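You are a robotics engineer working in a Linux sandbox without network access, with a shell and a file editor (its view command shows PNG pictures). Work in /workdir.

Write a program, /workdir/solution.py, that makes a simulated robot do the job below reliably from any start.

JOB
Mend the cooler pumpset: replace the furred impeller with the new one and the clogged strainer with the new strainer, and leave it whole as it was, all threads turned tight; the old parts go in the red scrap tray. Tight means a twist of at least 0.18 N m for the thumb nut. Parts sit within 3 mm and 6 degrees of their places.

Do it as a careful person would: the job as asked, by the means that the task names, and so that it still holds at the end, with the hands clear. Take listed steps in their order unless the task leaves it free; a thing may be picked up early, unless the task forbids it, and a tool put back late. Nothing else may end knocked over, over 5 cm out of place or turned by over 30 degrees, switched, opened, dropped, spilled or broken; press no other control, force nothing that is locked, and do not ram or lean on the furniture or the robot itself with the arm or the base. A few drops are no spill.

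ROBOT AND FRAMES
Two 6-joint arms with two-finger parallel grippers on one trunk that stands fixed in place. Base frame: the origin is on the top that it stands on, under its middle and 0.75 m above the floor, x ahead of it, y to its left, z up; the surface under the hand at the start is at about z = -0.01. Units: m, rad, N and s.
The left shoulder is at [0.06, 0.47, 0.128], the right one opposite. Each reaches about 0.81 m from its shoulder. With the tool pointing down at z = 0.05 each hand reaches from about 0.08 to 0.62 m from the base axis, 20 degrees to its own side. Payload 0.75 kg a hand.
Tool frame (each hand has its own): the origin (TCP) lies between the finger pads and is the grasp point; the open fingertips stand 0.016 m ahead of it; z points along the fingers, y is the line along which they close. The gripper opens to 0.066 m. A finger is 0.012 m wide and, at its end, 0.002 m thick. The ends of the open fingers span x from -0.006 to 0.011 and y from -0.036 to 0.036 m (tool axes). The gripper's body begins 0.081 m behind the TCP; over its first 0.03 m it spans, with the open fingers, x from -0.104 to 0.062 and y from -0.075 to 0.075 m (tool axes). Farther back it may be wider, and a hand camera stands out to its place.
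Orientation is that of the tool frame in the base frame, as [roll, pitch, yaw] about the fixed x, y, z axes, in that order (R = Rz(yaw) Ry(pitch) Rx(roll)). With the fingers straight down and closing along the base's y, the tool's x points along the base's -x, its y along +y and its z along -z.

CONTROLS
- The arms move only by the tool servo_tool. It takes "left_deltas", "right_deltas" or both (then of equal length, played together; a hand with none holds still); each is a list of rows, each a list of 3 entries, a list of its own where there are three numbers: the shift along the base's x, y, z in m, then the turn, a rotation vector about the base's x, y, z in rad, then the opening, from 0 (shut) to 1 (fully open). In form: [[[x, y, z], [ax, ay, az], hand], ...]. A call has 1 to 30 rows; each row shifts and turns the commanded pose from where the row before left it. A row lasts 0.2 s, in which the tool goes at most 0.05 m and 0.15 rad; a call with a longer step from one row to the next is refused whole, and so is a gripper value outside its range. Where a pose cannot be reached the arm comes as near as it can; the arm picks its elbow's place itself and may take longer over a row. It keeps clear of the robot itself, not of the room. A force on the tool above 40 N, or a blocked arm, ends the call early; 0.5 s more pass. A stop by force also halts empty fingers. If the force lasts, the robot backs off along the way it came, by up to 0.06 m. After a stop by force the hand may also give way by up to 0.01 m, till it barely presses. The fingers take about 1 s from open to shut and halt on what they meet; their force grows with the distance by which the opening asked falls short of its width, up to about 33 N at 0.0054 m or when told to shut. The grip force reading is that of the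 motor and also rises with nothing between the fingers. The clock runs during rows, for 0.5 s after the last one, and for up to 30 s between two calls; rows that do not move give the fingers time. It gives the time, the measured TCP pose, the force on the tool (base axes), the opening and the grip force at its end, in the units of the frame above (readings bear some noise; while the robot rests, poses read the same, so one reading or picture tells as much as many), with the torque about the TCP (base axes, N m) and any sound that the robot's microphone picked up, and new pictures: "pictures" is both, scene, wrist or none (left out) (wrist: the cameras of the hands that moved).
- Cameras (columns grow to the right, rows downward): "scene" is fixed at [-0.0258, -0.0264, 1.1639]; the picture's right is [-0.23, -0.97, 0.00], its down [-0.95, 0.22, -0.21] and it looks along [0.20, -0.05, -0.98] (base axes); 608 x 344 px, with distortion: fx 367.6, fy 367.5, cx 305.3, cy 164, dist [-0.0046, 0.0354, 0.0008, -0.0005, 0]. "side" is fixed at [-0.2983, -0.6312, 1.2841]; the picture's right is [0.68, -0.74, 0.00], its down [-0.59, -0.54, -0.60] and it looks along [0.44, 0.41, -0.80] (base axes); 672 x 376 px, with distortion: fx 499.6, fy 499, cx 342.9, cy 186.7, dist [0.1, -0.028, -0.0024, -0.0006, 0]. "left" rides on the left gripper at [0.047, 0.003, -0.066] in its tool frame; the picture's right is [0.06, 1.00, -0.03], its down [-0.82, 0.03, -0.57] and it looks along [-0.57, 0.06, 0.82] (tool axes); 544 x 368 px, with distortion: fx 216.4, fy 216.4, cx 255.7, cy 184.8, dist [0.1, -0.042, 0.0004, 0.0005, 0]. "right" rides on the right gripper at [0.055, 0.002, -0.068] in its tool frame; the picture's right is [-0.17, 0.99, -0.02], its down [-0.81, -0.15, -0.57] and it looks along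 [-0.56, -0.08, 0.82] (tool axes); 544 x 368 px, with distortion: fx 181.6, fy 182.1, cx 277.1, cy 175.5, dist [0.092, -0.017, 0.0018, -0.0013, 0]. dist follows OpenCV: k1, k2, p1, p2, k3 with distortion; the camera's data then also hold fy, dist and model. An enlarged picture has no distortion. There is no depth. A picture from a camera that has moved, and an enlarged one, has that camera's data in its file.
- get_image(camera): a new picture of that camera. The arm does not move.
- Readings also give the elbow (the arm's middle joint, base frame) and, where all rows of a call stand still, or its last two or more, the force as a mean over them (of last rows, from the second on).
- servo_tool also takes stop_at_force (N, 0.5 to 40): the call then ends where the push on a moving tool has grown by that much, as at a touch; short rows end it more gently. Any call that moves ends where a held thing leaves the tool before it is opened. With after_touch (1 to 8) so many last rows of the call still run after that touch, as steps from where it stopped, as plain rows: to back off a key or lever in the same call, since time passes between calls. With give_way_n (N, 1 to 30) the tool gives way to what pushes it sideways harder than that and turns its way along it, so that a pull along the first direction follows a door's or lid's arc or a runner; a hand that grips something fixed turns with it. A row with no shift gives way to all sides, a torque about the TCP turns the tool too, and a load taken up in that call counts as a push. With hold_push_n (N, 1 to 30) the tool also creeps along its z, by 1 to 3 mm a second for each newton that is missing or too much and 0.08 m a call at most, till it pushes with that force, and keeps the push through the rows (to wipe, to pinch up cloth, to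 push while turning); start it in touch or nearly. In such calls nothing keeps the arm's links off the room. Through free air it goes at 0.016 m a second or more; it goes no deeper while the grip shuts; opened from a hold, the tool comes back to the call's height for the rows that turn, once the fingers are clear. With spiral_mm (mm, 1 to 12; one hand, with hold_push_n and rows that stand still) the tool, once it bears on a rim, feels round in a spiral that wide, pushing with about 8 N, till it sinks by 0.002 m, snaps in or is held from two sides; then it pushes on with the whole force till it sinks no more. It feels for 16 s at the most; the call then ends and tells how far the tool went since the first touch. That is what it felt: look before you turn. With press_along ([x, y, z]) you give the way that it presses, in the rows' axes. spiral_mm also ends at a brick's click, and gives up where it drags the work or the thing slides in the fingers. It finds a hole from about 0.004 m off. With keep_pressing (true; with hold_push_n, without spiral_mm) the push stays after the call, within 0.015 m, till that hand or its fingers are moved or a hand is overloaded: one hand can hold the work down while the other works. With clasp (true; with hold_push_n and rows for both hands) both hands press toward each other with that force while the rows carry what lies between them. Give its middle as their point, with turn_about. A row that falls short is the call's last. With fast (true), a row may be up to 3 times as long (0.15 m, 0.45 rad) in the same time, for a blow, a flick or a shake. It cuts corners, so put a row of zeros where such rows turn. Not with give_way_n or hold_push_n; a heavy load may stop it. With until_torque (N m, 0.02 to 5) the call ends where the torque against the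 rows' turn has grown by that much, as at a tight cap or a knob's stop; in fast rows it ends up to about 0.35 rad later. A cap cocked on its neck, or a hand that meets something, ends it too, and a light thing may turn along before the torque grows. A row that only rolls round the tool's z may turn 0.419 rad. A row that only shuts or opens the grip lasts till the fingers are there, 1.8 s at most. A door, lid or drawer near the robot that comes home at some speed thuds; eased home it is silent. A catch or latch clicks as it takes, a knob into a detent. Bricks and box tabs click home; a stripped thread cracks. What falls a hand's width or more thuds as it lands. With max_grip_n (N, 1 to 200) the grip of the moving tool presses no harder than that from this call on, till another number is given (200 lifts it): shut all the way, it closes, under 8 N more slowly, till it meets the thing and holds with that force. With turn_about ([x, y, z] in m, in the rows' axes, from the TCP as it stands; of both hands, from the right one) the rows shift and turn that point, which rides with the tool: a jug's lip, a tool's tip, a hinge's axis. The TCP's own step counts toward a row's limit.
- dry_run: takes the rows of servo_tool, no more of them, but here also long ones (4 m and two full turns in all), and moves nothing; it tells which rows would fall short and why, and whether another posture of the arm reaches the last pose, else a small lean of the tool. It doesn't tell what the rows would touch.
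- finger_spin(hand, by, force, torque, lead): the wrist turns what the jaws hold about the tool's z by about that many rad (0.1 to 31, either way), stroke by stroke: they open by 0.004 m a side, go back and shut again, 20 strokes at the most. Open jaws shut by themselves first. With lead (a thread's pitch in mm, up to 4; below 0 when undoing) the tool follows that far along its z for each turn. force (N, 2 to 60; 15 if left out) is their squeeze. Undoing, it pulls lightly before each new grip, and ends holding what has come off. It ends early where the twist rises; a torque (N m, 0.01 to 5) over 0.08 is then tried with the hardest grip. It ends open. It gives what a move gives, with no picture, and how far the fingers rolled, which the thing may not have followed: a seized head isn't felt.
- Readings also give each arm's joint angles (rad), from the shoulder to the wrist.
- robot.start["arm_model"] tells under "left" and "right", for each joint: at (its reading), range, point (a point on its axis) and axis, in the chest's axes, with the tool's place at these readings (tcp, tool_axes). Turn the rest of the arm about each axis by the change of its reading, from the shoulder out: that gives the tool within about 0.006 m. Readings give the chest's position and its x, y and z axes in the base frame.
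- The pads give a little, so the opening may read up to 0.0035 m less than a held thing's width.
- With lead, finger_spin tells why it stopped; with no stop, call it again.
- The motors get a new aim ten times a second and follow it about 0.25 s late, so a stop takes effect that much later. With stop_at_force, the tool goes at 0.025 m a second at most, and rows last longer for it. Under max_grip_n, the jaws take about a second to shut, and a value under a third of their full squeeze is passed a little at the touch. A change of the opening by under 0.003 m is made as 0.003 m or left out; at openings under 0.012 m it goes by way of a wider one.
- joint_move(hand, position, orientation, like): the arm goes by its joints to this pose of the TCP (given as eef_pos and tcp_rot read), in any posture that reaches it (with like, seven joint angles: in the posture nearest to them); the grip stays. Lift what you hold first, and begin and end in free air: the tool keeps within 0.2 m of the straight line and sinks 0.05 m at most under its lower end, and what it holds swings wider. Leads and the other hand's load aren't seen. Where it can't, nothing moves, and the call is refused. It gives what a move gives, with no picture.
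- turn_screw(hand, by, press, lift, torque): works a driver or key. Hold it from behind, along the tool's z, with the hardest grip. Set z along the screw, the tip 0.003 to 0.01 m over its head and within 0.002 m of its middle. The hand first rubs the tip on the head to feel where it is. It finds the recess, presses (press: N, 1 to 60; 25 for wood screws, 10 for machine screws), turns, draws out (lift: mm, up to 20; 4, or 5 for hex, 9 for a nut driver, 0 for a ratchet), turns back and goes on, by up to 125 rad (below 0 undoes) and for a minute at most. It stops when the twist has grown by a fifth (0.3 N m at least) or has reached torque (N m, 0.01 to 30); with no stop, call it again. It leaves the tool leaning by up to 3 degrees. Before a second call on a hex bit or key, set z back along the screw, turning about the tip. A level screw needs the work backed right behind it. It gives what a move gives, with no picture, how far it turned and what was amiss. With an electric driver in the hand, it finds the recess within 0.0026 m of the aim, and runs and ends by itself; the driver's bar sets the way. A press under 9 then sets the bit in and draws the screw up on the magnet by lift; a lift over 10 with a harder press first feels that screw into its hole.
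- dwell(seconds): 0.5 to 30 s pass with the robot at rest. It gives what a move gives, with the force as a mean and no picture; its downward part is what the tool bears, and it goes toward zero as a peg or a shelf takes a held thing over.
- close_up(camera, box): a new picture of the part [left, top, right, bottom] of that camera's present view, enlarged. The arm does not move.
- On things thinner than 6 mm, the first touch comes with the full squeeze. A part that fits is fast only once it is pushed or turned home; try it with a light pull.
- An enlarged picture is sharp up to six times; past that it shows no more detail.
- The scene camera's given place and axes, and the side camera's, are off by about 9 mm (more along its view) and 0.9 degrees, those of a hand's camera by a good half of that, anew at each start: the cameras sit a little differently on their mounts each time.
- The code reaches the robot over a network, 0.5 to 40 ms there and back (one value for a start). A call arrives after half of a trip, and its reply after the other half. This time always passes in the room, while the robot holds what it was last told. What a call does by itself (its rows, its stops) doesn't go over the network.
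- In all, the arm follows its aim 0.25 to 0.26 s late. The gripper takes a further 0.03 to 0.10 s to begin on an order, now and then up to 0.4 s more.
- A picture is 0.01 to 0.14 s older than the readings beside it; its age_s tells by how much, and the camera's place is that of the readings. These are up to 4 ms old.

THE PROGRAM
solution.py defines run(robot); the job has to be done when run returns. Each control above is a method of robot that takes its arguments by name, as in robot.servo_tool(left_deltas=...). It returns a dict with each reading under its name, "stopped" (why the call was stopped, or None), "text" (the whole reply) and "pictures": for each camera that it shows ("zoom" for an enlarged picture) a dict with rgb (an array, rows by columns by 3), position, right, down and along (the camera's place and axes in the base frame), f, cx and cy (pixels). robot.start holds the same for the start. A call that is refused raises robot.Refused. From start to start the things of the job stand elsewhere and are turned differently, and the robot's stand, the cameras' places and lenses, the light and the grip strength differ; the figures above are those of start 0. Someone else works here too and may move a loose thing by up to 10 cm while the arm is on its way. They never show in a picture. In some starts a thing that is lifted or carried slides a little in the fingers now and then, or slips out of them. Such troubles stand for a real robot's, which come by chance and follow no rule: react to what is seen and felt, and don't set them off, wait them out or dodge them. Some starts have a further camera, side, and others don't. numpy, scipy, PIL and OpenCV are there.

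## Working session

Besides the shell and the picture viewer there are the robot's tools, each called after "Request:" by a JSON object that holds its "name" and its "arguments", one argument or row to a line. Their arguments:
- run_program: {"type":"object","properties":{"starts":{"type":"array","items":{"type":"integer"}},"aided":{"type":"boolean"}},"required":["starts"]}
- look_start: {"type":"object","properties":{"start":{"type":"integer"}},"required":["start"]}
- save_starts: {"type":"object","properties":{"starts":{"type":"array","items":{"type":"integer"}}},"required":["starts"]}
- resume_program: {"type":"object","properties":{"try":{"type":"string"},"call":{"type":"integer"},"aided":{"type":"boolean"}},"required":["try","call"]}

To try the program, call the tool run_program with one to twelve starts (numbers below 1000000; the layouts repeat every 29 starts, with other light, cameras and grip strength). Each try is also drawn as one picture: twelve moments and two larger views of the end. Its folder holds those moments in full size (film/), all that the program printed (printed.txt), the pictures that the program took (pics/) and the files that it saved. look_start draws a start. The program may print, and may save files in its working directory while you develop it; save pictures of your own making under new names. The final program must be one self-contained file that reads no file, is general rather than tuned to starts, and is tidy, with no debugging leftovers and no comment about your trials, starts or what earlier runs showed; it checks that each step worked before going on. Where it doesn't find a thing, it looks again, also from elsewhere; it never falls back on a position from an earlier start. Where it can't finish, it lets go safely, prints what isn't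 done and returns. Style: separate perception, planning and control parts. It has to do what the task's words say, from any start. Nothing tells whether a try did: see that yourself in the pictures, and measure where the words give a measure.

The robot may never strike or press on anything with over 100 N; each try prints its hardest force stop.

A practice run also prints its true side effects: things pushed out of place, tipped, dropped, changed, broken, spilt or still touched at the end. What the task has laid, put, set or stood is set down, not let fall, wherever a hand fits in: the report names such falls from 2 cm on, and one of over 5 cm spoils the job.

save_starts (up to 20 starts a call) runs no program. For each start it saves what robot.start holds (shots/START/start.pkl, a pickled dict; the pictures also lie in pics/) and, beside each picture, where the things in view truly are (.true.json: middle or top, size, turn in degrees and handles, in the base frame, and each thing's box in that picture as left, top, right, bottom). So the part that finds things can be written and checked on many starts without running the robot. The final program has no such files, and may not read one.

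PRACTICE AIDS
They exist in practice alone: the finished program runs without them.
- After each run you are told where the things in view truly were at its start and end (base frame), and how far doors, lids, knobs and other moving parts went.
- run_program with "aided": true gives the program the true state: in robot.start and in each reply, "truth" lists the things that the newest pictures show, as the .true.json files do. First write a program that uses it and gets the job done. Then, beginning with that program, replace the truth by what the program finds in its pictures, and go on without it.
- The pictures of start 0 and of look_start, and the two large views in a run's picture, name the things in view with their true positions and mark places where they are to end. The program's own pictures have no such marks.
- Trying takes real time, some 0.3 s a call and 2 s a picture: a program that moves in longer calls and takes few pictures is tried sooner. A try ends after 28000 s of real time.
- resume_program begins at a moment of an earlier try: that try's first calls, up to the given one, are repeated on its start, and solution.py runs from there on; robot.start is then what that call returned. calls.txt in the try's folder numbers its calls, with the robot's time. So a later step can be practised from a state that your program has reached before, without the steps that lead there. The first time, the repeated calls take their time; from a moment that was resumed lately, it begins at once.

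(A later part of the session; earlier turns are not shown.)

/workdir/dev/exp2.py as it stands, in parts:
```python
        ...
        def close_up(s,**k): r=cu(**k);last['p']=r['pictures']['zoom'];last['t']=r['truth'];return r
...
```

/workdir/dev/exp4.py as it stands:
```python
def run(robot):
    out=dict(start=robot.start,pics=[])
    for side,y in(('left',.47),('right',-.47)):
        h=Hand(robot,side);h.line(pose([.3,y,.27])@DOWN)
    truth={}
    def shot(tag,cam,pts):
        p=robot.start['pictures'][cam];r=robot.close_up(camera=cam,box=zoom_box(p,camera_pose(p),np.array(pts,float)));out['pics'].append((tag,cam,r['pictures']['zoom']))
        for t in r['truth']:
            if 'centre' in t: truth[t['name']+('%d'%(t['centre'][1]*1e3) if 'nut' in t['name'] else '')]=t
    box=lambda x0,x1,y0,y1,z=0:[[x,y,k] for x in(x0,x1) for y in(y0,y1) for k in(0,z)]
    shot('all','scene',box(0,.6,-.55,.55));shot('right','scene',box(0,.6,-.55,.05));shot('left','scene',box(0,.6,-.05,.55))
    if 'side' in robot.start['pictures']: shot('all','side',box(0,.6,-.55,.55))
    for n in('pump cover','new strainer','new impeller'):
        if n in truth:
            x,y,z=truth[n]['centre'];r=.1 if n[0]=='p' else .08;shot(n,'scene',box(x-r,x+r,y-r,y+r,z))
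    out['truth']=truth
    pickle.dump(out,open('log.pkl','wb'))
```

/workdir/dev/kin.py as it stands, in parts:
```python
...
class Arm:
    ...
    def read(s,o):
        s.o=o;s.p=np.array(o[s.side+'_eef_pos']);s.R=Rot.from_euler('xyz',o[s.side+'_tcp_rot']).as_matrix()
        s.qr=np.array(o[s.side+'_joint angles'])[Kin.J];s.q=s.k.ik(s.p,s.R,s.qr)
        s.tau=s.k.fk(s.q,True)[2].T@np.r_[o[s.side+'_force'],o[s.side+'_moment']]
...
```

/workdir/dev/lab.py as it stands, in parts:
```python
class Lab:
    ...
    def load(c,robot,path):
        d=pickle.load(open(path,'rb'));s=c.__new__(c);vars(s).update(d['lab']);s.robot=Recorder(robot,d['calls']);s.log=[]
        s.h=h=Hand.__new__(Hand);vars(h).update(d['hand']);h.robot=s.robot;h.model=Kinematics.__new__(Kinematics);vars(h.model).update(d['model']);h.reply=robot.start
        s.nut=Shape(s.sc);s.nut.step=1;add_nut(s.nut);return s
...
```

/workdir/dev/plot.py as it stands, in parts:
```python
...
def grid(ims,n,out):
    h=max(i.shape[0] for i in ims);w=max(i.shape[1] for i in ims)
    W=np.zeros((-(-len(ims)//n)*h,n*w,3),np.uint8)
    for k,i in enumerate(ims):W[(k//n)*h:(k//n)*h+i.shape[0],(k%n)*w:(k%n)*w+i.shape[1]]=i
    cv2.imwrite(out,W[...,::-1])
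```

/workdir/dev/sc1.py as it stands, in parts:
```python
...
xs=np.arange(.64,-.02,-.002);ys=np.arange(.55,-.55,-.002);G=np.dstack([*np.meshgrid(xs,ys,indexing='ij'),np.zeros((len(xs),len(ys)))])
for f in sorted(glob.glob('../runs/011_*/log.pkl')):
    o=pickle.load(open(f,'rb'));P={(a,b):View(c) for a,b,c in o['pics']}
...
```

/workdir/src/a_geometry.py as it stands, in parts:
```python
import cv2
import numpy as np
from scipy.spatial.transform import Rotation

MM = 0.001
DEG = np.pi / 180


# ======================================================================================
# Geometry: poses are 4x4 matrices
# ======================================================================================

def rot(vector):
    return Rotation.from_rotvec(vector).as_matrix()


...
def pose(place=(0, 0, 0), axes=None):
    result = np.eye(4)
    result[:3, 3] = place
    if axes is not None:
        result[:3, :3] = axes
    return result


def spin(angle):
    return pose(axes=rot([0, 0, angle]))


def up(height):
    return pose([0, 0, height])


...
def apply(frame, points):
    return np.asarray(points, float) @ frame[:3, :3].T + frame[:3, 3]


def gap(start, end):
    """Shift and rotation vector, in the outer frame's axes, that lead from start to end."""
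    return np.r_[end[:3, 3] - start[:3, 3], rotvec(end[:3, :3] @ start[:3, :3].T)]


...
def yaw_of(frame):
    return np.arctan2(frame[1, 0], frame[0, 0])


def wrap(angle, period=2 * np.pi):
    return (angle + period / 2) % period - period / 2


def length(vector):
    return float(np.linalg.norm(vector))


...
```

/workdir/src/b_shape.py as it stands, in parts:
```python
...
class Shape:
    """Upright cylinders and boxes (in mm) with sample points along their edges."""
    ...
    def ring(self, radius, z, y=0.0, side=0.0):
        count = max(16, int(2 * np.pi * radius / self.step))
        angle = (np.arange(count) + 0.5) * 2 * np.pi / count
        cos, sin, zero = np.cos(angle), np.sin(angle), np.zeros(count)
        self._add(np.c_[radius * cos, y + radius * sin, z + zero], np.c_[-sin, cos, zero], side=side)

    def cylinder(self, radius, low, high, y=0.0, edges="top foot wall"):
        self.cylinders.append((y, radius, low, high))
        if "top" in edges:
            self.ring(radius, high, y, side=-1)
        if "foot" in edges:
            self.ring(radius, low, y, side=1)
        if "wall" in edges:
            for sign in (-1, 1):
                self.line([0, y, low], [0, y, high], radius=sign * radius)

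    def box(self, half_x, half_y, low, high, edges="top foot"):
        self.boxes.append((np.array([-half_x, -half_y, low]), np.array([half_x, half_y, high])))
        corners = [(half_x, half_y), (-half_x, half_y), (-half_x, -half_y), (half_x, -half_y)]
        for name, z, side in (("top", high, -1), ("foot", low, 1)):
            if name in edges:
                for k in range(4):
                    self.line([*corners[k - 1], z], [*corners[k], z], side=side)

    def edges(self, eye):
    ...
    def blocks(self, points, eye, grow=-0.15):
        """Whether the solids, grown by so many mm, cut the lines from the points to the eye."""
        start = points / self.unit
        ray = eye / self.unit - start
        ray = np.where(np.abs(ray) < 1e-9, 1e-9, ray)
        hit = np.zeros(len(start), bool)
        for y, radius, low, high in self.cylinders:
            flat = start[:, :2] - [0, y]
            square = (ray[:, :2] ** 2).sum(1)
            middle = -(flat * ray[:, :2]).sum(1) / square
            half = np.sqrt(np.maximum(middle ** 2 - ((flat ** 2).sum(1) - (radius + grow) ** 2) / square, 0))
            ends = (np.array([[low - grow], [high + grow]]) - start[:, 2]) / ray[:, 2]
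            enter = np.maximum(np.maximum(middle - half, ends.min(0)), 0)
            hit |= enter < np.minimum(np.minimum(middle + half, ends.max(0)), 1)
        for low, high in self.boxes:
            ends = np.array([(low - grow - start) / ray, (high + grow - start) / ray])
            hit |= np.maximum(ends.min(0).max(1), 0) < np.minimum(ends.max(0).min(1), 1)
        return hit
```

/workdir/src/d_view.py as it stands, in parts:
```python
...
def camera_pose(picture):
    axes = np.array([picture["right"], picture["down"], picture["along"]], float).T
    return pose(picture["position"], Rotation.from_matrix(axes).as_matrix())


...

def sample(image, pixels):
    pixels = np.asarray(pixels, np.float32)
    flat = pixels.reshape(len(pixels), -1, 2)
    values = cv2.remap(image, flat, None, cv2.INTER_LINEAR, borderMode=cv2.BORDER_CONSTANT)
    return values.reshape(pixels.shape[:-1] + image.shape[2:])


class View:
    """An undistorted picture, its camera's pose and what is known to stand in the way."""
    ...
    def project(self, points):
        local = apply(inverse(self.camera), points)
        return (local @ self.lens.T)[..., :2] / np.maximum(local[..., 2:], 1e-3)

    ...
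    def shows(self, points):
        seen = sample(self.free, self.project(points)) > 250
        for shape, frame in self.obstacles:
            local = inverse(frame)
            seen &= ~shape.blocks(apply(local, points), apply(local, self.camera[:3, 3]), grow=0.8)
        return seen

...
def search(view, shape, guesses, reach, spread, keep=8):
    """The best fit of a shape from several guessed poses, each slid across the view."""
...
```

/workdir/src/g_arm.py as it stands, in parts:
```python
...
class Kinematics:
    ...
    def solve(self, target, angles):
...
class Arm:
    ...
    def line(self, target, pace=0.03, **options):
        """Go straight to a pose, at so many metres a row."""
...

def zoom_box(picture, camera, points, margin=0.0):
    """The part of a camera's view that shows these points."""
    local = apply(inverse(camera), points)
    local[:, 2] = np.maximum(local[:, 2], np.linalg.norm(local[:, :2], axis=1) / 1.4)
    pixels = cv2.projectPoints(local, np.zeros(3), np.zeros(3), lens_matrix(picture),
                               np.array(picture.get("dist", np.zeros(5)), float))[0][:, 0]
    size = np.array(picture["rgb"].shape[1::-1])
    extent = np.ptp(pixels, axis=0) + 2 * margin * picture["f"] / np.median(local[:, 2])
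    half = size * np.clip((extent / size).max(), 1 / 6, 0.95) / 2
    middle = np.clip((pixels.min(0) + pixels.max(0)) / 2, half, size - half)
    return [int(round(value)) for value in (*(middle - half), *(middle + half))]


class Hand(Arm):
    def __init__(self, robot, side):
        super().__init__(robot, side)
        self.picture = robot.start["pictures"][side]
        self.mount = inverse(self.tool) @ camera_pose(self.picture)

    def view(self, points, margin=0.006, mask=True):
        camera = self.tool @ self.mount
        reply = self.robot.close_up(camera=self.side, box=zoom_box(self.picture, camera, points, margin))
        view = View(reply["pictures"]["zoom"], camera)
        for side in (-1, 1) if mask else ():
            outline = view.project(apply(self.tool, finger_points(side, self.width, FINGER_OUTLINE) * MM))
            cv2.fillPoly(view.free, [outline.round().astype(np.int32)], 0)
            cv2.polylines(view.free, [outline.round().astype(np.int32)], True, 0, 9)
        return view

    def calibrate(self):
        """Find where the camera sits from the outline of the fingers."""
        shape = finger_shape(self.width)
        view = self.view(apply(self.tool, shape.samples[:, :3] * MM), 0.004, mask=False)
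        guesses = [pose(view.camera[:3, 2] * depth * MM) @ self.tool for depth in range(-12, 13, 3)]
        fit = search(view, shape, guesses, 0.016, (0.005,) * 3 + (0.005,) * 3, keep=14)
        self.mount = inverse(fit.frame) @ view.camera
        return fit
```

View /tmp/a.png

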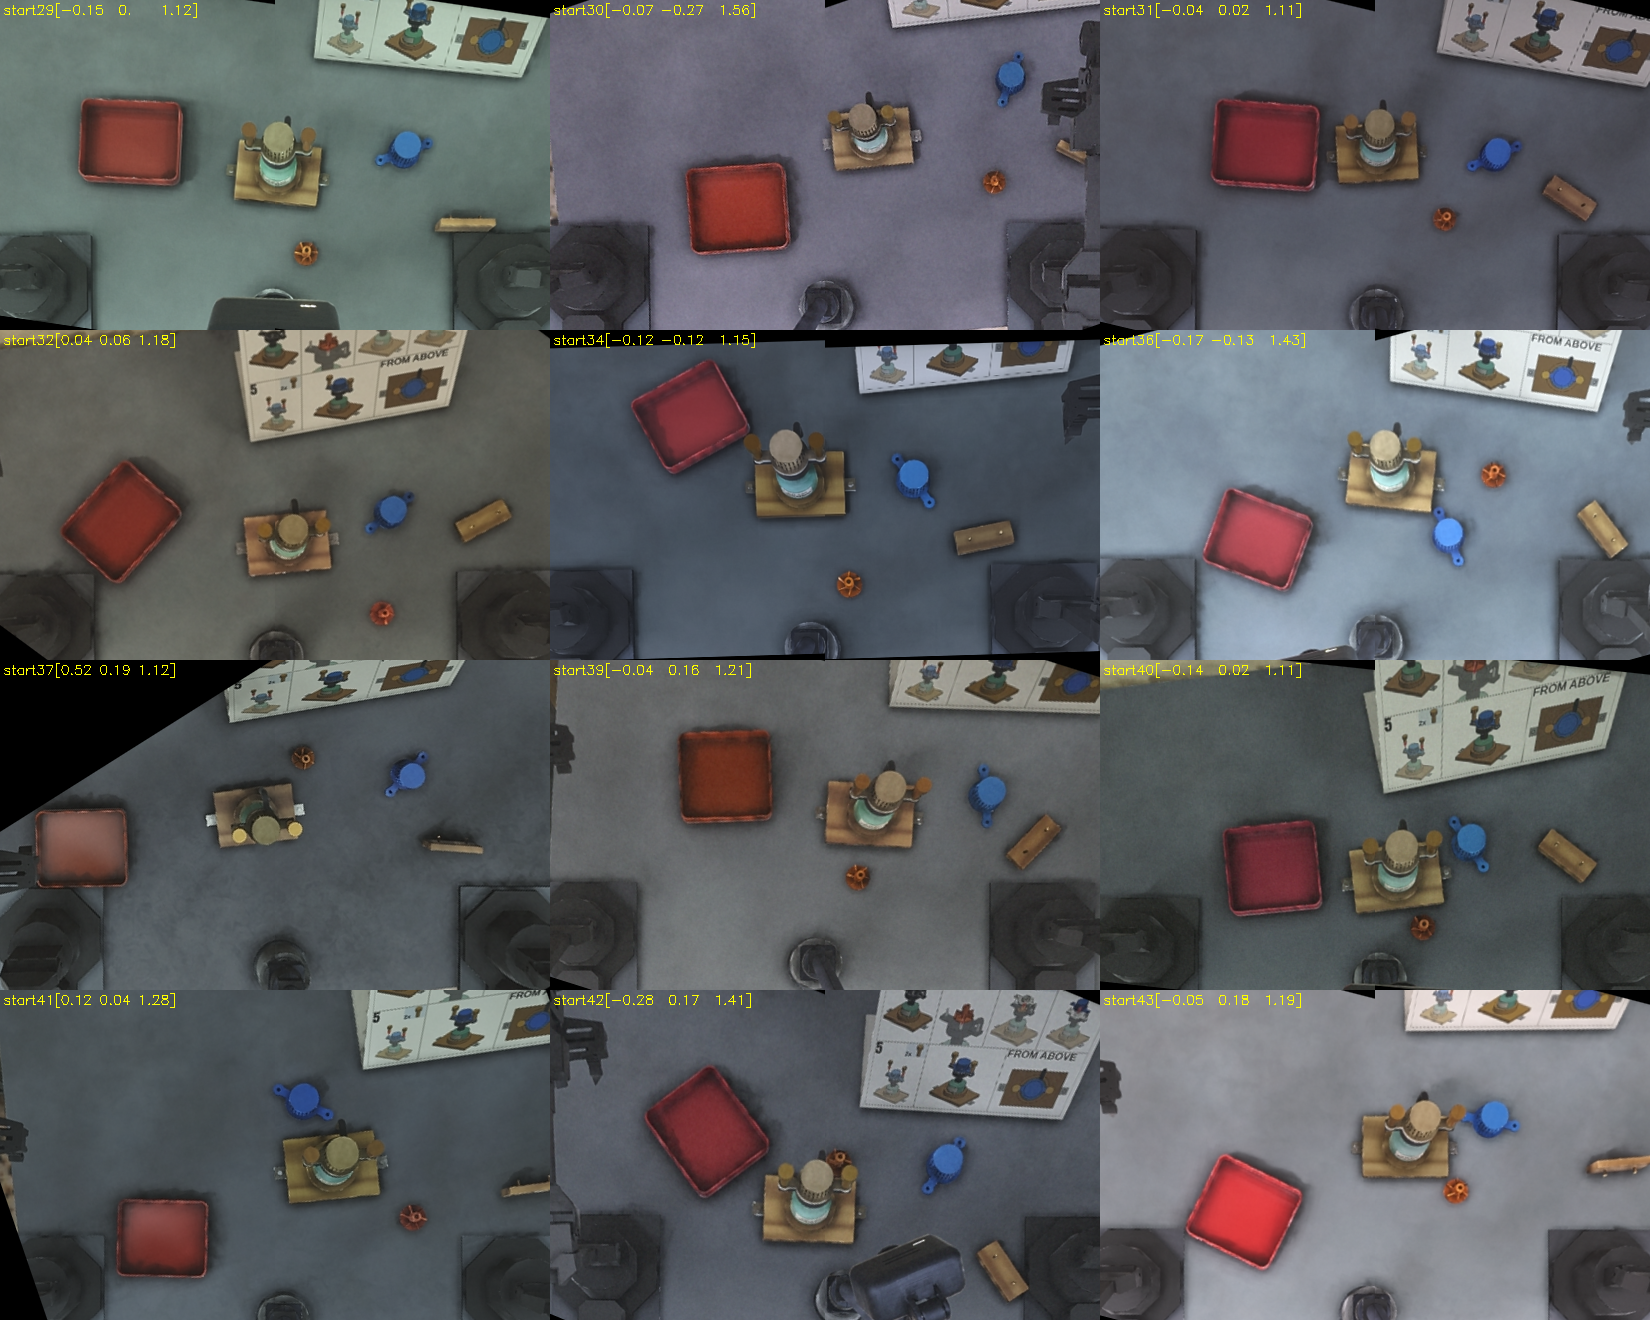

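```bash
cd /workdir && mkdir -p old && cp -r src old/src1 && python3 - <<'E'
p='src/b_shape.py';s=open(p).read()
s=s.replace('''    def cylinder(self, radius, low, high, y=0.0, edges="top foot wall"):
        self.cylinders.append((y, radius, low, high))
''','''    def cylinder(self, radius, low, high, y=0.0, edges="top foot wall", bore=0.0):
        self.cylinders.append((y, radius, low, high, bore))
        if bore:
            self.ring(bore, high, y, side=1)
''')
s=s.replace('''        for y, radius, low, high in self.cylinders:
            flat = start[:, :2] - [0, y]
            square = (ray[:, :2] ** 2).sum(1)
            middle = -(flat * ray[:, :2]).sum(1) / square
            half = np.sqrt(np.maximum(middle ** 2 - ((flat ** 2).sum(1) - (radius + grow) ** 2) / square, 0))
            ends = (np.array([[low - grow], [high + grow]]) - start[:, 2]) / ray[:, 2]
            enter = np.maximum(np.maximum(middle - half, ends.min(0)), 0)
            hit |= enter < np.minimum(np.minimum(middle + half, ends.max(0)), 1)
''','''        square = ray[:, 0] ** 2 + ray[:, 1] ** 2
        for y, radius, low, high, bore in self.cylinders:
            middle = -(start[:, 0] * ray[:, 0] + (start[:, 1] - y) * ray[:, 1]) / square
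            excess = middle ** 2 - (start[:, 0] ** 2 + (start[:, 1] - y) ** 2) / square
            half = np.sqrt(np.maximum(excess + (radius + grow) ** 2 / square, 0))
            hollow = np.sqrt(np.maximum(excess + (bore - grow) ** 2 / square, 0)) if bore else 0
            ends = (np.array([[low - grow], [high + grow]]) - start[:, 2]) / ray[:, 2]
            enter = np.maximum(np.maximum(middle - half, ends.min(0)), 0)
            leave = np.minimum(np.minimum(middle + half, ends.max(0)), 1)
            hit |= (enter < leave) & ((enter < middle - hollow) | (leave > middle + hollow))
''')
open(p,'w').write(s)
p='src/a_geometry.py';s=open(p).read()
s=s.replace('''def rot(vector):
    return Rotation.from_rotvec(vector).as_matrix()
''','''def rot(vector):
    return cv2.Rodrigues(np.array(vector, float))[0]
''')
s=s.replace('''def up(height):''','''def pitch(angle):
    return pose(axes=rot([0, angle, 0]))


def up(height):''')
s=s.replace('''def wrap(''','''def tilt_of(frame):
    return np.arccos(np.clip(frame[2, 2], -1, 1))


def wrap(''')
s=s.replace('''DOWN = ''','''def corners(half_x, half_y, low, high):
    return np.array([[x, y, z] for x in (-half_x, half_x) for y in (-half_y, half_y) for z in (low, high)], float)


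DOWN = ''')
s=s.replace('''DEG = np.pi / 180
''','''DEG = np.pi / 180


class Trouble(Exception):
    """A step did not work out."""
''')
open(p,'w').write(s)
E
cat > src/c_parts.py <<'E'
# Measures in mm of a pumpset whose studs stand 100 mm apart. The pump's frame lies on the
# shaft, level with the casing's rim, with y through the studs; a part's lies in its underside.
STUD_Y = 50.0
STUD_TOP = 19.8
SHAFT_TOP = 2.6
RIM_HEIGHT = 127.5
THREAD_PITCH = 0.95
THREAD_LENGTH = 6.0


def add_body(shape):
    shape.cylinder(31.6, -16.5, 0, edges="top wall", bore=25.8)
    shape.cylinder(31.6, -20.8, -16.5, edges="foot wall")
    shape.cylinder(3.95, -16.5, 1.1, edges="top")
    for y in (-STUD_Y, STUD_Y):
        shape.box(9.15, 14.6, -6.8, 0, y=np.sign(y) * 44.6)
        shape.cylinder(2.9, 0, 18.0, y, edges="foot wall")
        shape.cylinder(1.85, 18.0, STUD_TOP, y, edges="top")
    fine, shape.step = shape.step, 3.0
    shape.cylinder(13.8, -55, -20.8, edges="wall")
    shape.cylinder(32.0, -60, -55, edges="")
    shape.cylinder(35.0, -95.2, -60, edges="foot wall")
    shape.cylinder(45.2, -115.3, -95.2)
    shape.box(57.9, 81.9, -RIM_HEIGHT, -115.3)
    shape.step = fine


def add_plate(shape, low, high):
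    shape.cylinder(31.7, low, high)
    shape.box(7.65, STUD_Y, low, high)
    for y in (-STUD_Y, STUD_Y):
        shape.cylinder(10.1, low, high, y)
        shape.ring(3.4, high, y, side=1)


def add_cover(shape, y, z):
    add_plate(shape, z, z + 4.3)
    shape.cylinder(16.35, z + 4.3, z + 17.7, y, bore=12.25)


def add_strainer(shape, y, z):
    add_plate(shape, z, z + 3.6)
    shape.cylinder(26.0, z + 3.6, z + 32.9, y, edges="top wall")


def add_nut(shape, y, z):
    shape.cylinder(7.0, z, z + 33.0, y, edges="foot wall")
    shape.cylinder(12.2, z + 33.0, z + 46.3, y)


def add_impeller(shape, y, z):
    shape.cylinder(23.15, z, z + 2.5, y, edges="top foot")
    shape.cylinder(8.2, z + 2.5, z + 13.0, y, edges="")
    shape.cylinder(8.2, z + 13.0, z + 29.4, y, edges="top wall", bore=4.0)
    for vane in range(6):
        for side in (-1.0, 1.0):
            ends = [[side - 3.5, 9, 13.0], [side - 3.0, 22, 13.0]]
            shape.line(*apply(pose([0, y, z]) @ spin(vane * np.pi / 3), ends))


class Kind(NamedTuple):
    build: Callable
    symmetry: int    # how often it repeats in a turn; 0 if it is round
    radius: float    # of its body
    ears: bool
    height: float
    grip: float      # diameter of the cylinder that the fingers take
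    shoulder: float  # height that the fingertips stay above
    seat: float      # height of its underside on the pump
    entry: float     # height at which it meets its studs or its shaft


NUT = Kind(add_nut, 0, 12.2, False, 46.3, 24.4, 25.5, 7.75, STUD_TOP)
STRAINER = Kind(add_strainer, 2, 31.7, True, 32.9, 52.0, 10.0, 4.25, STUD_TOP)
COVER = Kind(add_cover, 2, 31.7, True, 17.7, 32.7, 3.8, 0.0, STUD_TOP)
IMPELLER = Kind(add_impeller, 6, 23.2, False, 29.4, 16.4, 12.5, -16.4, SHAFT_TOP)

# Colours as weights for brightness, red less green and green less blue, against the table.
BLUE = (0.0, -1.0, -1.0)
ORANGE = (0.0, 1.0, 0.3)
YELLOWISH = (0.0, 0.3, 1.0)
WHITE = (1.0, 0.0, 0.0)


class Part:
    """One part of the pumpset, and where it is."""

    def __init__(self, name, kind, colour, scale, y=0.0, mounted=True):
        self.name, self.kind, self.colour, self.y = name, kind, colour, y
        self.unit = scale * MM
        self.shape = Shape(scale)
        self.shape.step = 1.6 if kind.ears else 1.0
        kind.build(self.shape, 0.0, 0.0)
        self.extent = self.unit * (STUD_Y + 10.1 if kind.ears else kind.radius)
        self.bounds = corners(kind.radius * self.unit, self.extent, 0, kind.height * self.unit)
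        self.mounted = mounted
        self.rise = 0.0     # above its seat, while it is on the pump
        self.frame = None   # where it was last seen, while it is loose

    def seat(self, rise=0.0):
        """Its place in the pump's frame."""
        return pose(self.unit * np.array([0, self.y, self.kind.seat + rise]))

    def discs(self, frame):
        """Middles and radii of the discs that make up its footprint."""
        discs = [(0, self.kind.radius)] + [(y, 10.1) for y in (-50, -38, 38, 50) if self.kind.ears]
        return [(apply(frame, [0, y * self.unit, 0]), radius * self.unit) for y, radius in discs]


def pump_shape(scale, parts):
    shape = Shape(scale)
    add_body(shape)
    for part in parts:
        part.kind.build(shape, part.y, part.kind.seat + part.rise)
    return shape


def pumpset(scale):
    parts = [Part("furred impeller", IMPELLER, YELLOWISH, scale),
             Part("cover", COVER, WHITE, scale),
             Part("clogged strainer", STRAINER, YELLOWISH, scale),
             Part("right nut", NUT, YELLOWISH, scale, y=-STUD_Y),
             Part("left nut", NUT, YELLOWISH, scale, y=STUD_Y),
             Part("new impeller", IMPELLER, ORANGE, scale, mounted=False),
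             Part("new strainer", STRAINER, BLUE, scale, mounted=False)]
    return {part.name: part for part in parts}


def finger_points(side, width, points):
    """Points given from a finger's inner face (mm), in the tool's frame (mm)."""
    return (np.array(points, float) + [0, width / MM / 2, 0]) * [1, side, 1]


def finger_shape(width):
    shape = Shape()
    shape.step = 0.7
    for side in (-1, 1):
        for ends in ([(8.6, 0, 16), (-1.3, -0.1, 15.9)], [(-1.3, -0.1, 15.9), (-18.1, 4.65, -30)],
                     [(8.6, 1.45, 16), (15.65, 17.5, -20)]):
            shape.line(*finger_points(side, width, ends))
    return shape


FINGER_OUTLINE = [(8.6, 0, 16), (8.6, 1.5, 16), (16.6, 19.8, -25), (19, 80, -24), (-25, 80, -48),
                  (-25, 6.5, -48), (-1.3, 0, 16)]


E
python3 - <<'E'
p='/workdir/src/b_shape.py';s=open(p).read()
s=s.replace('''    def box(self, half_x, half_y, low, high, edges="top foot"):
        self.boxes.append((np.array([-half_x, -half_y, low]), np.array([half_x, half_y, high])))
        corners = [(half_x, half_y), (-half_x, half_y), (-half_x, -half_y), (half_x, -half_y)]
        for name, z, side in (("top", high, -1), ("foot", low, 1)):
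            if name in edges:
                for k in range(4):
                    self.line([*corners[k - 1], z], [*corners[k], z], side=side)
''','''    def box(self, half_x, half_y, low, high, y=0.0):
        self.boxes.append((np.array([-half_x, y - half_y, low]), np.array([half_x, y + half_y, high])))
        rim = [(half_x, y + half_y), (-half_x, y + half_y), (-half_x, y - half_y), (half_x, y - half_y)]
        for z, side in ((high, -1), (low, 1)):
            for k in range(4):
                self.line([*rim[k - 1], z], [*rim[k], z], side=side)
''')
open(p,'w').write(s)
p='/workdir/src/a_geometry.py';s=open(p).read()
s=s.replace('import cv2\nimport numpy as np\n','from typing import Callable, NamedTuple\n\nimport cv2\nimport numpy as np\nfrom scipy import ndimage\n')
open(p,'w').write(s)
p='/workdir/src/g_arm.py';s=open(p).read()
zb=s[s.index('def zoom_box'):s.index('class Hand')]
open(p,'w').write(s.replace(zb,''))
p='/workdir/src/d_view.py';s=open(p).read()
s=s.replace('def sample(',zb+'def sample(')
open(p,'w').write(s)
E
cat > src/e_table.py <<'E'
# ======================================================================================
# Perception: the table from above, and the things on it
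# ======================================================================================

TABLE = -0.006
TRAY_RIM = 0.029
CELL = 0.003
GRID = np.dstack(np.meshgrid(np.arange(-0.06, 0.70, CELL), np.arange(-0.63, 0.63, CELL), indexing="ij"))
UPRIGHT = (0.03, 0.03, 0.008, 0.03, 0.03, 0.3)


def cell_of(points):
    cells = np.round((np.asarray(points)[..., :2] - GRID[0, 0]) / CELL).astype(int)
    return tuple(np.moveaxis(np.clip(cells, 0, np.array(GRID.shape[:2]) - 1), -1, 0))


def distance_from(point):
    return np.hypot(GRID[..., 0] - point[0], GRID[..., 1] - point[1])


def depth_in(mask):
    """How far each cell lies inside a mask."""
    return cv2.distanceTransform(mask.astype(np.uint8), cv2.DIST_L2, 5).clip(0, 1000) * CELL


def rectangle(frame, half_x, half_y):
    local = np.abs((GRID - frame[:2, 3]) @ frame[:2, :2])
    return (local[..., 0] < half_x) & (local[..., 1] < half_y)


def smooth(layer, width):
    return cv2.GaussianBlur(layer.astype(np.float32), (0, 0), width / CELL)


class TopView:
    """Pictures laid flat on the table's grid, with their colours told against the table's own."""

    def __init__(self, views, height=0.0):
        self.seen = np.zeros(GRID.shape[:2], bool)
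        rgb = np.zeros(GRID.shape[:2] + (3,), np.float32)
        points = np.dstack([GRID, np.full(GRID.shape[:2], TABLE + height)])
        for view in views:
            rays = points - view.camera[:3, 3]
            shown = (rays @ view.camera[:3, 2] > 0.03) & (np.linalg.norm(rays, axis=2) < -3 * rays[..., 2])
            shown &= view.shows(points.reshape(-1, 3)).reshape(shown.shape)
            rgb[shown] = sample(cv2.GaussianBlur(view.rgb, (0, 0), 0.8), view.project(points))[shown]
            self.seen |= shown
        red, green, blue = cv2.split(np.log(rgb + 15))
        self.tint = np.dstack([(red + green + blue) / 3, red - green, green - blue])
        if self.seen.sum() > 500:
            self.tint -= self._background()
        self.tint[~self.seen] = 0

    def _background(self):
        x, y = GRID[..., 0] - 0.3, GRID[..., 1]
        terms = np.dstack([np.ones_like(x), x, y, x * x, x * y, y * y])
        known, tint = terms[self.seen][::7], self.tint[self.seen][::7]
        grey = np.exp(-(tint[:, 1:] ** 2).sum(1) / 0.3 ** 2)
        scatter = np.array([0.2, 0.05, 0.05])
        likeness = [grey * np.exp(-(((tint - one) / scatter) ** 2).sum(1)) for one in tint[::len(tint) // 60]]
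        weight = max(likeness, key=np.sum)
        for _ in range(8):
            normal = known.T * weight @ known + np.diag([1e-9] + [3e-4 * weight.sum()] * 5)
            factors = np.linalg.solve(normal, known.T * weight @ tint)
            weight = np.exp(-(((tint - known @ factors) / scatter) ** 2).sum(1))
        return terms @ factors

    def cluttered(self):
        """Cells that do not show bare table."""
        tint = smooth(self.tint, CELL)
        relief = np.hypot(*np.gradient(tint[..., 0]))
        odd = (np.hypot(tint[..., 1], tint[..., 2]) > 0.12) | (tint[..., 0] > 0.3) | (relief > 0.05)
        odd = ndimage.binary_fill_holes(ndimage.binary_closing(odd & (depth_in(self.seen) > 0.01), iterations=2))
        return ndimage.binary_opening(odd)

    def leaflet(self):
        """Cells that a large, light thing covers."""
        light = (self.tint[..., 0] > 0.25) & (np.hypot(self.tint[..., 1], self.tint[..., 2]) < 0.3)
        labels, _ = ndimage.label(ndimage.binary_opening(light))
        covered = np.zeros(labels.shape, np.uint8)
        for label in np.nonzero(np.bincount(labels.ravel())[1:] * CELL ** 2 > 0.004)[0] + 1:
            cells = np.argwhere(labels == label)[:, ::-1].astype(np.int32)
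            if max(cv2.minAreaRect(cells)[1]) * CELL > 0.18:
                cv2.fillConvexPoly(covered, cv2.convexHull(cells), 1)
        return covered > 0

    def red(self):
        tint = smooth(self.tint, CELL / 2)
        return (tint[..., 1] > 0.25) & (tint[..., 1] > 1.15 * tint[..., 2])

    def spots(self, colour, radius, count, allowed=True):
        """The middles of the patches of about this radius that stand out most in this colour."""
        match = np.clip(self.tint @ colour, 0, 1.2) * allowed
        score = smooth(match, 0.6 * radius) - smooth(match, 1.4 * radius)
        peaks = np.argwhere((score == ndimage.maximum_filter(score, int(2 * radius / CELL))) & (score > 0.025))
        peaks = sorted(map(tuple, peaks), key=lambda cell: -score[cell])
        return [np.r_[GRID[cell], TABLE] for cell in peaks[:count]]


class Tray:
    """The scrap tray: a rectangle whose frame lies on the table with x along its longer side."""

    def __init__(self, frame, size):
        self.frame, self.size = frame, size

    @staticmethod
    def find(top):
        labels, count = ndimage.label(ndimage.binary_opening(ndimage.binary_fill_holes(top.red()), iterations=3))
        if not count:
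            return None
        cells = GRID[labels == np.bincount(labels.ravel())[1:].argmax() + 1]
        middle, size, angle = cv2.minAreaRect(cells.astype(np.float32))
        if min(size) < 0.11 or max(size) > 0.3 or len(cells) * CELL ** 2 < 0.75 * size[0] * size[1]:
            return None
        turn = angle * DEG + (size[0] < size[1]) * np.pi / 2
        return Tray(pose([*middle, TABLE]) @ spin(turn), np.array([max(size), min(size)]))

    def follow(self, top):
        """Fit the tray to another view; returns how far it has moved."""
        evidence = np.where(top.red(), 1.0, -0.7 * top.seen).astype(np.float32)
        steps = np.arange(-55, 56) * CELL
        window = np.dstack(np.meshgrid(steps, steps, indexing="ij"))
        reluctance = 600 * np.minimum(distance_from(self.frame[:3, 3]), 0.1)
        options = []
        for turn in np.arange(-45, 46, 3) * DEG:
            axes = (self.frame @ spin(turn))[:3, :3]
            inside = (np.abs(window @ axes[:2, :2]) < self.size / 2).all(2).astype(np.float32)
            score = smooth(cv2.filter2D(evidence, -1, inside, borderType=cv2.BORDER_CONSTANT), CELL)
            score -= reluctance + 60 * abs(turn)
            cell = np.unravel_index(score.argmax(), score.shape)
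            options.append((score[cell] / inside.sum(), pose([*GRID[cell], TABLE], axes)))
        share, frame = max(options, key=lambda option: option[0])
        if share < 0.1:
            raise Trouble("the scrap tray is out of sight")
        moved, self.frame = gap(self.frame, frame), frame
        return length(moved[:3]) + 0.06 * length(moved[3:])


def find_pump(view, place):
    """The whole pumpset near a place on the table: its fit and its scale."""
    shape = pump_shape(1.0, [part for part in pumpset(1.0).values() if part.mounted])
    eye = view.camera[:3, 3]
    guesses = [pose(eye + (place - eye) / scale) @ up(RIM_HEIGHT * MM) @ spin(yaw * DEG)
               for scale in (0.92, 0.98, 1.04, 1.10, 1.16) for yaw in range(-90, 90, 6)]
    fit = search(view, shape, guesses, 0.07, (0.1, 0.1, 0.1, 0.015, 0.015, 0.1), keep=4)
    foot = apply(fit.frame, [0, 0, -RIM_HEIGHT * MM])
    scale = (TABLE - eye[2]) / (foot[2] - eye[2])
    fit.frame = pose(eye + (foot - eye) * scale) @ up(RIM_HEIGHT * MM * scale) @ spin(yaw_of(fit.frame))
    return fit, scale


def find_standing(view, part, frame, reach):
    """A part that stands near a frame, however it is turned."""
    period = 360 // part.kind.symmetry if part.kind.symmetry else 0
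    guesses = [frame @ spin(yaw * DEG) for yaw in np.arange(-period / 2, period / 2, 7.5)] or [frame]
    return search(view, part.shape, guesses, reach, UPRIGHT, keep=5)


class FixedCamera:
    def __init__(self, robot, name):
        self.robot, self.name, self.picture = robot, name, robot.start["pictures"][name]

    def map_view(self, points, margin=0.0):
        box = zoom_box(self.picture, camera_pose(self.picture), points, margin)
        return View(self.robot.close_up(camera=self.name, box=box)["pictures"]["zoom"])

    def overview(self):
        return [self.map_view(corners(0.33, 0.31, TABLE, TABLE) + [0.33, y, 0]) for y in (-0.28, 0.28)]


E
python3 - <<'E'
p='/workdir/src/d_view.py';s=open(p).read()
s=s.replace('''    flat = pixels.reshape(len(pixels), -1, 2)
    values = cv2.remap(image, flat, None, cv2.INTER_LINEAR, borderMode=cv2.BORDER_CONSTANT)
    return values.reshape(pixels.shape[:-1] + image.shape[2:])
''','''    count = pixels.size // 2
    rows = np.zeros((count // 256 + 1, 256, 2), np.float32)
    rows.reshape(-1, 2)[:count] = pixels.reshape(-1, 2).clip(-9, 9999)
    values = cv2.remap(image, rows, None, cv2.INTER_LINEAR, borderMode=cv2.BORDER_CONSTANT)
    return values.reshape((-1,) + image.shape[2:])[:count].reshape(pixels.shape[:-1] + image.shape[2:])
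''')
open(p,'w').write(s)
E
cd dev; cat > sc2.py <<'E'
from lib import *
import time
ims=[]
for f in sorted(glob.glob('../runs/011_*/log.pkl')):
    o=pickle.load(open(f,'rb'));P={(a,b):View(c) for a,b,c in o['pics']};T=o['truth'];vs=[P[(k,'scene')] for k in('right','left')]
    t0=time.time();top=TopView(vs);top2=TopView(vs,TRAY_RIM);tray=Tray.find(top2);cl=top.cluttered();lf=top.leaflet();t1=time.time()
    ok=~lf&~rectangle(tray.frame,*(tray.size/2+.015))
    sp=top.spots(YELLOWISH,.06,3,ok);fit,sc=find_pump(P[('pump cover','scene')],sp[0]);t2=time.time()
    d=fit.frame[:2,3]-T['pump cover']['centre'][:2];parts=pumpset(sc)
    out=f"{f[17:19]} pump {fit.support:.2f} {d*1e3} yaw {yaw_of(fit.frame)/DEG-T['pump cover']['yaw']-90:.1f} sc {sc/(T['pump cover']['size'][0]/.1204):.3f} tray {(tray.frame[:2,3]-d-T['red scrap tray']['centre'][:2])*1e3} {tray.size*1e3} {T['red scrap tray']['size']} mv {tray.follow(top2)*1e3:.0f}"
    for n in('new strainer','new impeller'):
        p=parts[n];sp=TopView(vs,.012).spots(p.colour,p.kind.radius*p.unit,6,ok&~rectangle(fit.frame,.058*sc,.082*sc));k=np.argmin([length(s[:2]-d-T[n]['centre'][:2]) for s in sp])
        g=find_standing(P[(n,'scene')],p,pose(sp[k]),.025);out+=f" | {k} {g.support:.2f} {(g.frame[:2,3]-d-T[n]['centre'][:2])*1e3} {wrap(yaw_of(g.frame)/DEG-T[n]['yaw']-90,360/p.kind.symmetry):.0f}"
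    print(out,'%.1f %.1f %.1f'%(t1-t0,t2-t1,time.time()-t2))
    im=np.clip(128+top.tint[...,:1]*100+np.zeros(3),0,255).astype(np.uint8);im[cl,1]=200;im[lf,2]=255;im[top2.red(),0]=255;ims.append(im[::-1,::-1].copy())
grid(ims,4,'/tmp/a.png')
E
python3 sc2.py
```

```text
29 pump 0.74 [3.95 6.51] yaw 0.6 sc 1.002 tray [-4.84 -0.89] [203.3  167.34] [0.195, 0.154, 0.032] mv 5 | 0 0.75 [0.78 1.4 ] 1 | 0 0.79 [-0.89 -0.94] 2 0.1 2.5 0.6
30 pump 0.67 [24.6  -2.32] yaw 0.6 sc 0.992 tray [-1.51 -5.51] [199.36 174.61] [0.194, 0.169, 0.029] mv 1 | 0 0.84 [0.21 2.54] 1 | 0 0.74 [1.13 0.77] 3 0.1 2.5 0.6
31 pump 0.72 [ 8.69 -6.48] yaw -0.5 sc 0.997 tray [ 1.73 -0.09] [210.11 174.2 ] [0.202, 0.16, 0.031] mv 1 | 0 0.82 [-3.98  0.6 ] -0 | 0 0.83 [-3.06  2.55] 1 0.1 2.5 0.5
32 pump 0.68 [-13.56   1.17] yaw 0.5 sc 1.001 tray [-2.33 -2.61] [202.46 164.68] [0.196, 0.156, 0.031] mv 1 | 0 0.86 [1.   1.17] 0 | 0 0.82 [1.6  0.48] 2 0.1 2.3 0.5
34 pump 0.71 [-2.15 29.09] yaw 0.7 sc 0.990 tray [-9.1  -2.23] [192.84 171.1 ] [0.188, 0.154, 0.029] mv 0 | 0 0.79 [2.11 3.55] 1 | 0 0.79 [ 1.99 -1.53] 3 0.1 2.5 0.5
36 pump 0.00 [ -83. -428.] yaw -84.0 sc 0.893 tray [ 96.87 422.16] [189.84 161.5 ] [0.177, 0.153, 0.031] mv 1 | 0 0.32 [ 96.03 425.62] -0 | 0 0.40 [ 88.99 423.48] 4 0.1 1.1 0.5
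37 pump 0.67 [ 19.43 -11.94] yaw -0.0 sc 0.980 tray [ 4.57 -8.06] [180. 150.] [0.18, 0.152, 0.028] mv 6 | 0 0.82 [-2.32  5.72] -0 | 0 0.84 [-2.53  2.37] 2 0.1 2.4 0.6
39 pump 0.69 [ -40.55 -332.11] yaw 48.6 sc 0.820 tray [ 64.85 350.14] [182.61 181.41] [0.184, 0.173, 0.032] mv 2 | 0 0.24 [ 58.14 362.83] -1 | 3 0.35 [151.53 296.89] 6 0.1 1.7 0.5
40 pump 0.09 [  52.8 -288.2] yaw -37.2 sc 1.083 tray [-55.59 280.52] [186.87 179.41] [0.18, 0.167, 0.032] mv 2 | 0 0.70 [-25.99 263.3 ] 0 | 4 0.00 [ 57.2 -45.8] 28 0.1 1.4 0.4
41 pump 0.71 [-20.7  -13.44] yaw 0.0 sc 0.991 tray [ 3.7  -5.06] [183. 156.] [0.178, 0.152, 0.03] mv 5 | 0 0.84 [-2.71 -1.17] -0 | 0 0.81 [0.44 3.65] 2 0.1 2.5 0.6
42 pump 0.70 [ 23.38 -33.8 ] yaw -0.1 sc 1.005 tray [-0.27 -1.49] [213.3  181.77] [0.199, 0.169, 0.03] mv 1 | 0 0.78 [-2.89 -2.05] -1 | 0 0.55 [ 0.54 -2.17] 2 0.1 2.4 0.6
43 pump 0.67 [-2.69 15.68] yaw 0.2 sc 1.014 tray [-1.01  2.92] [189.17 179.78] [0.178, 0.169, 0.03] mv 1 | 0 0.65 [-0.92 -0.8 ] 0 | 0 0.80 [-1.86 -0.63] 2 0.1 2.4 0.6
```

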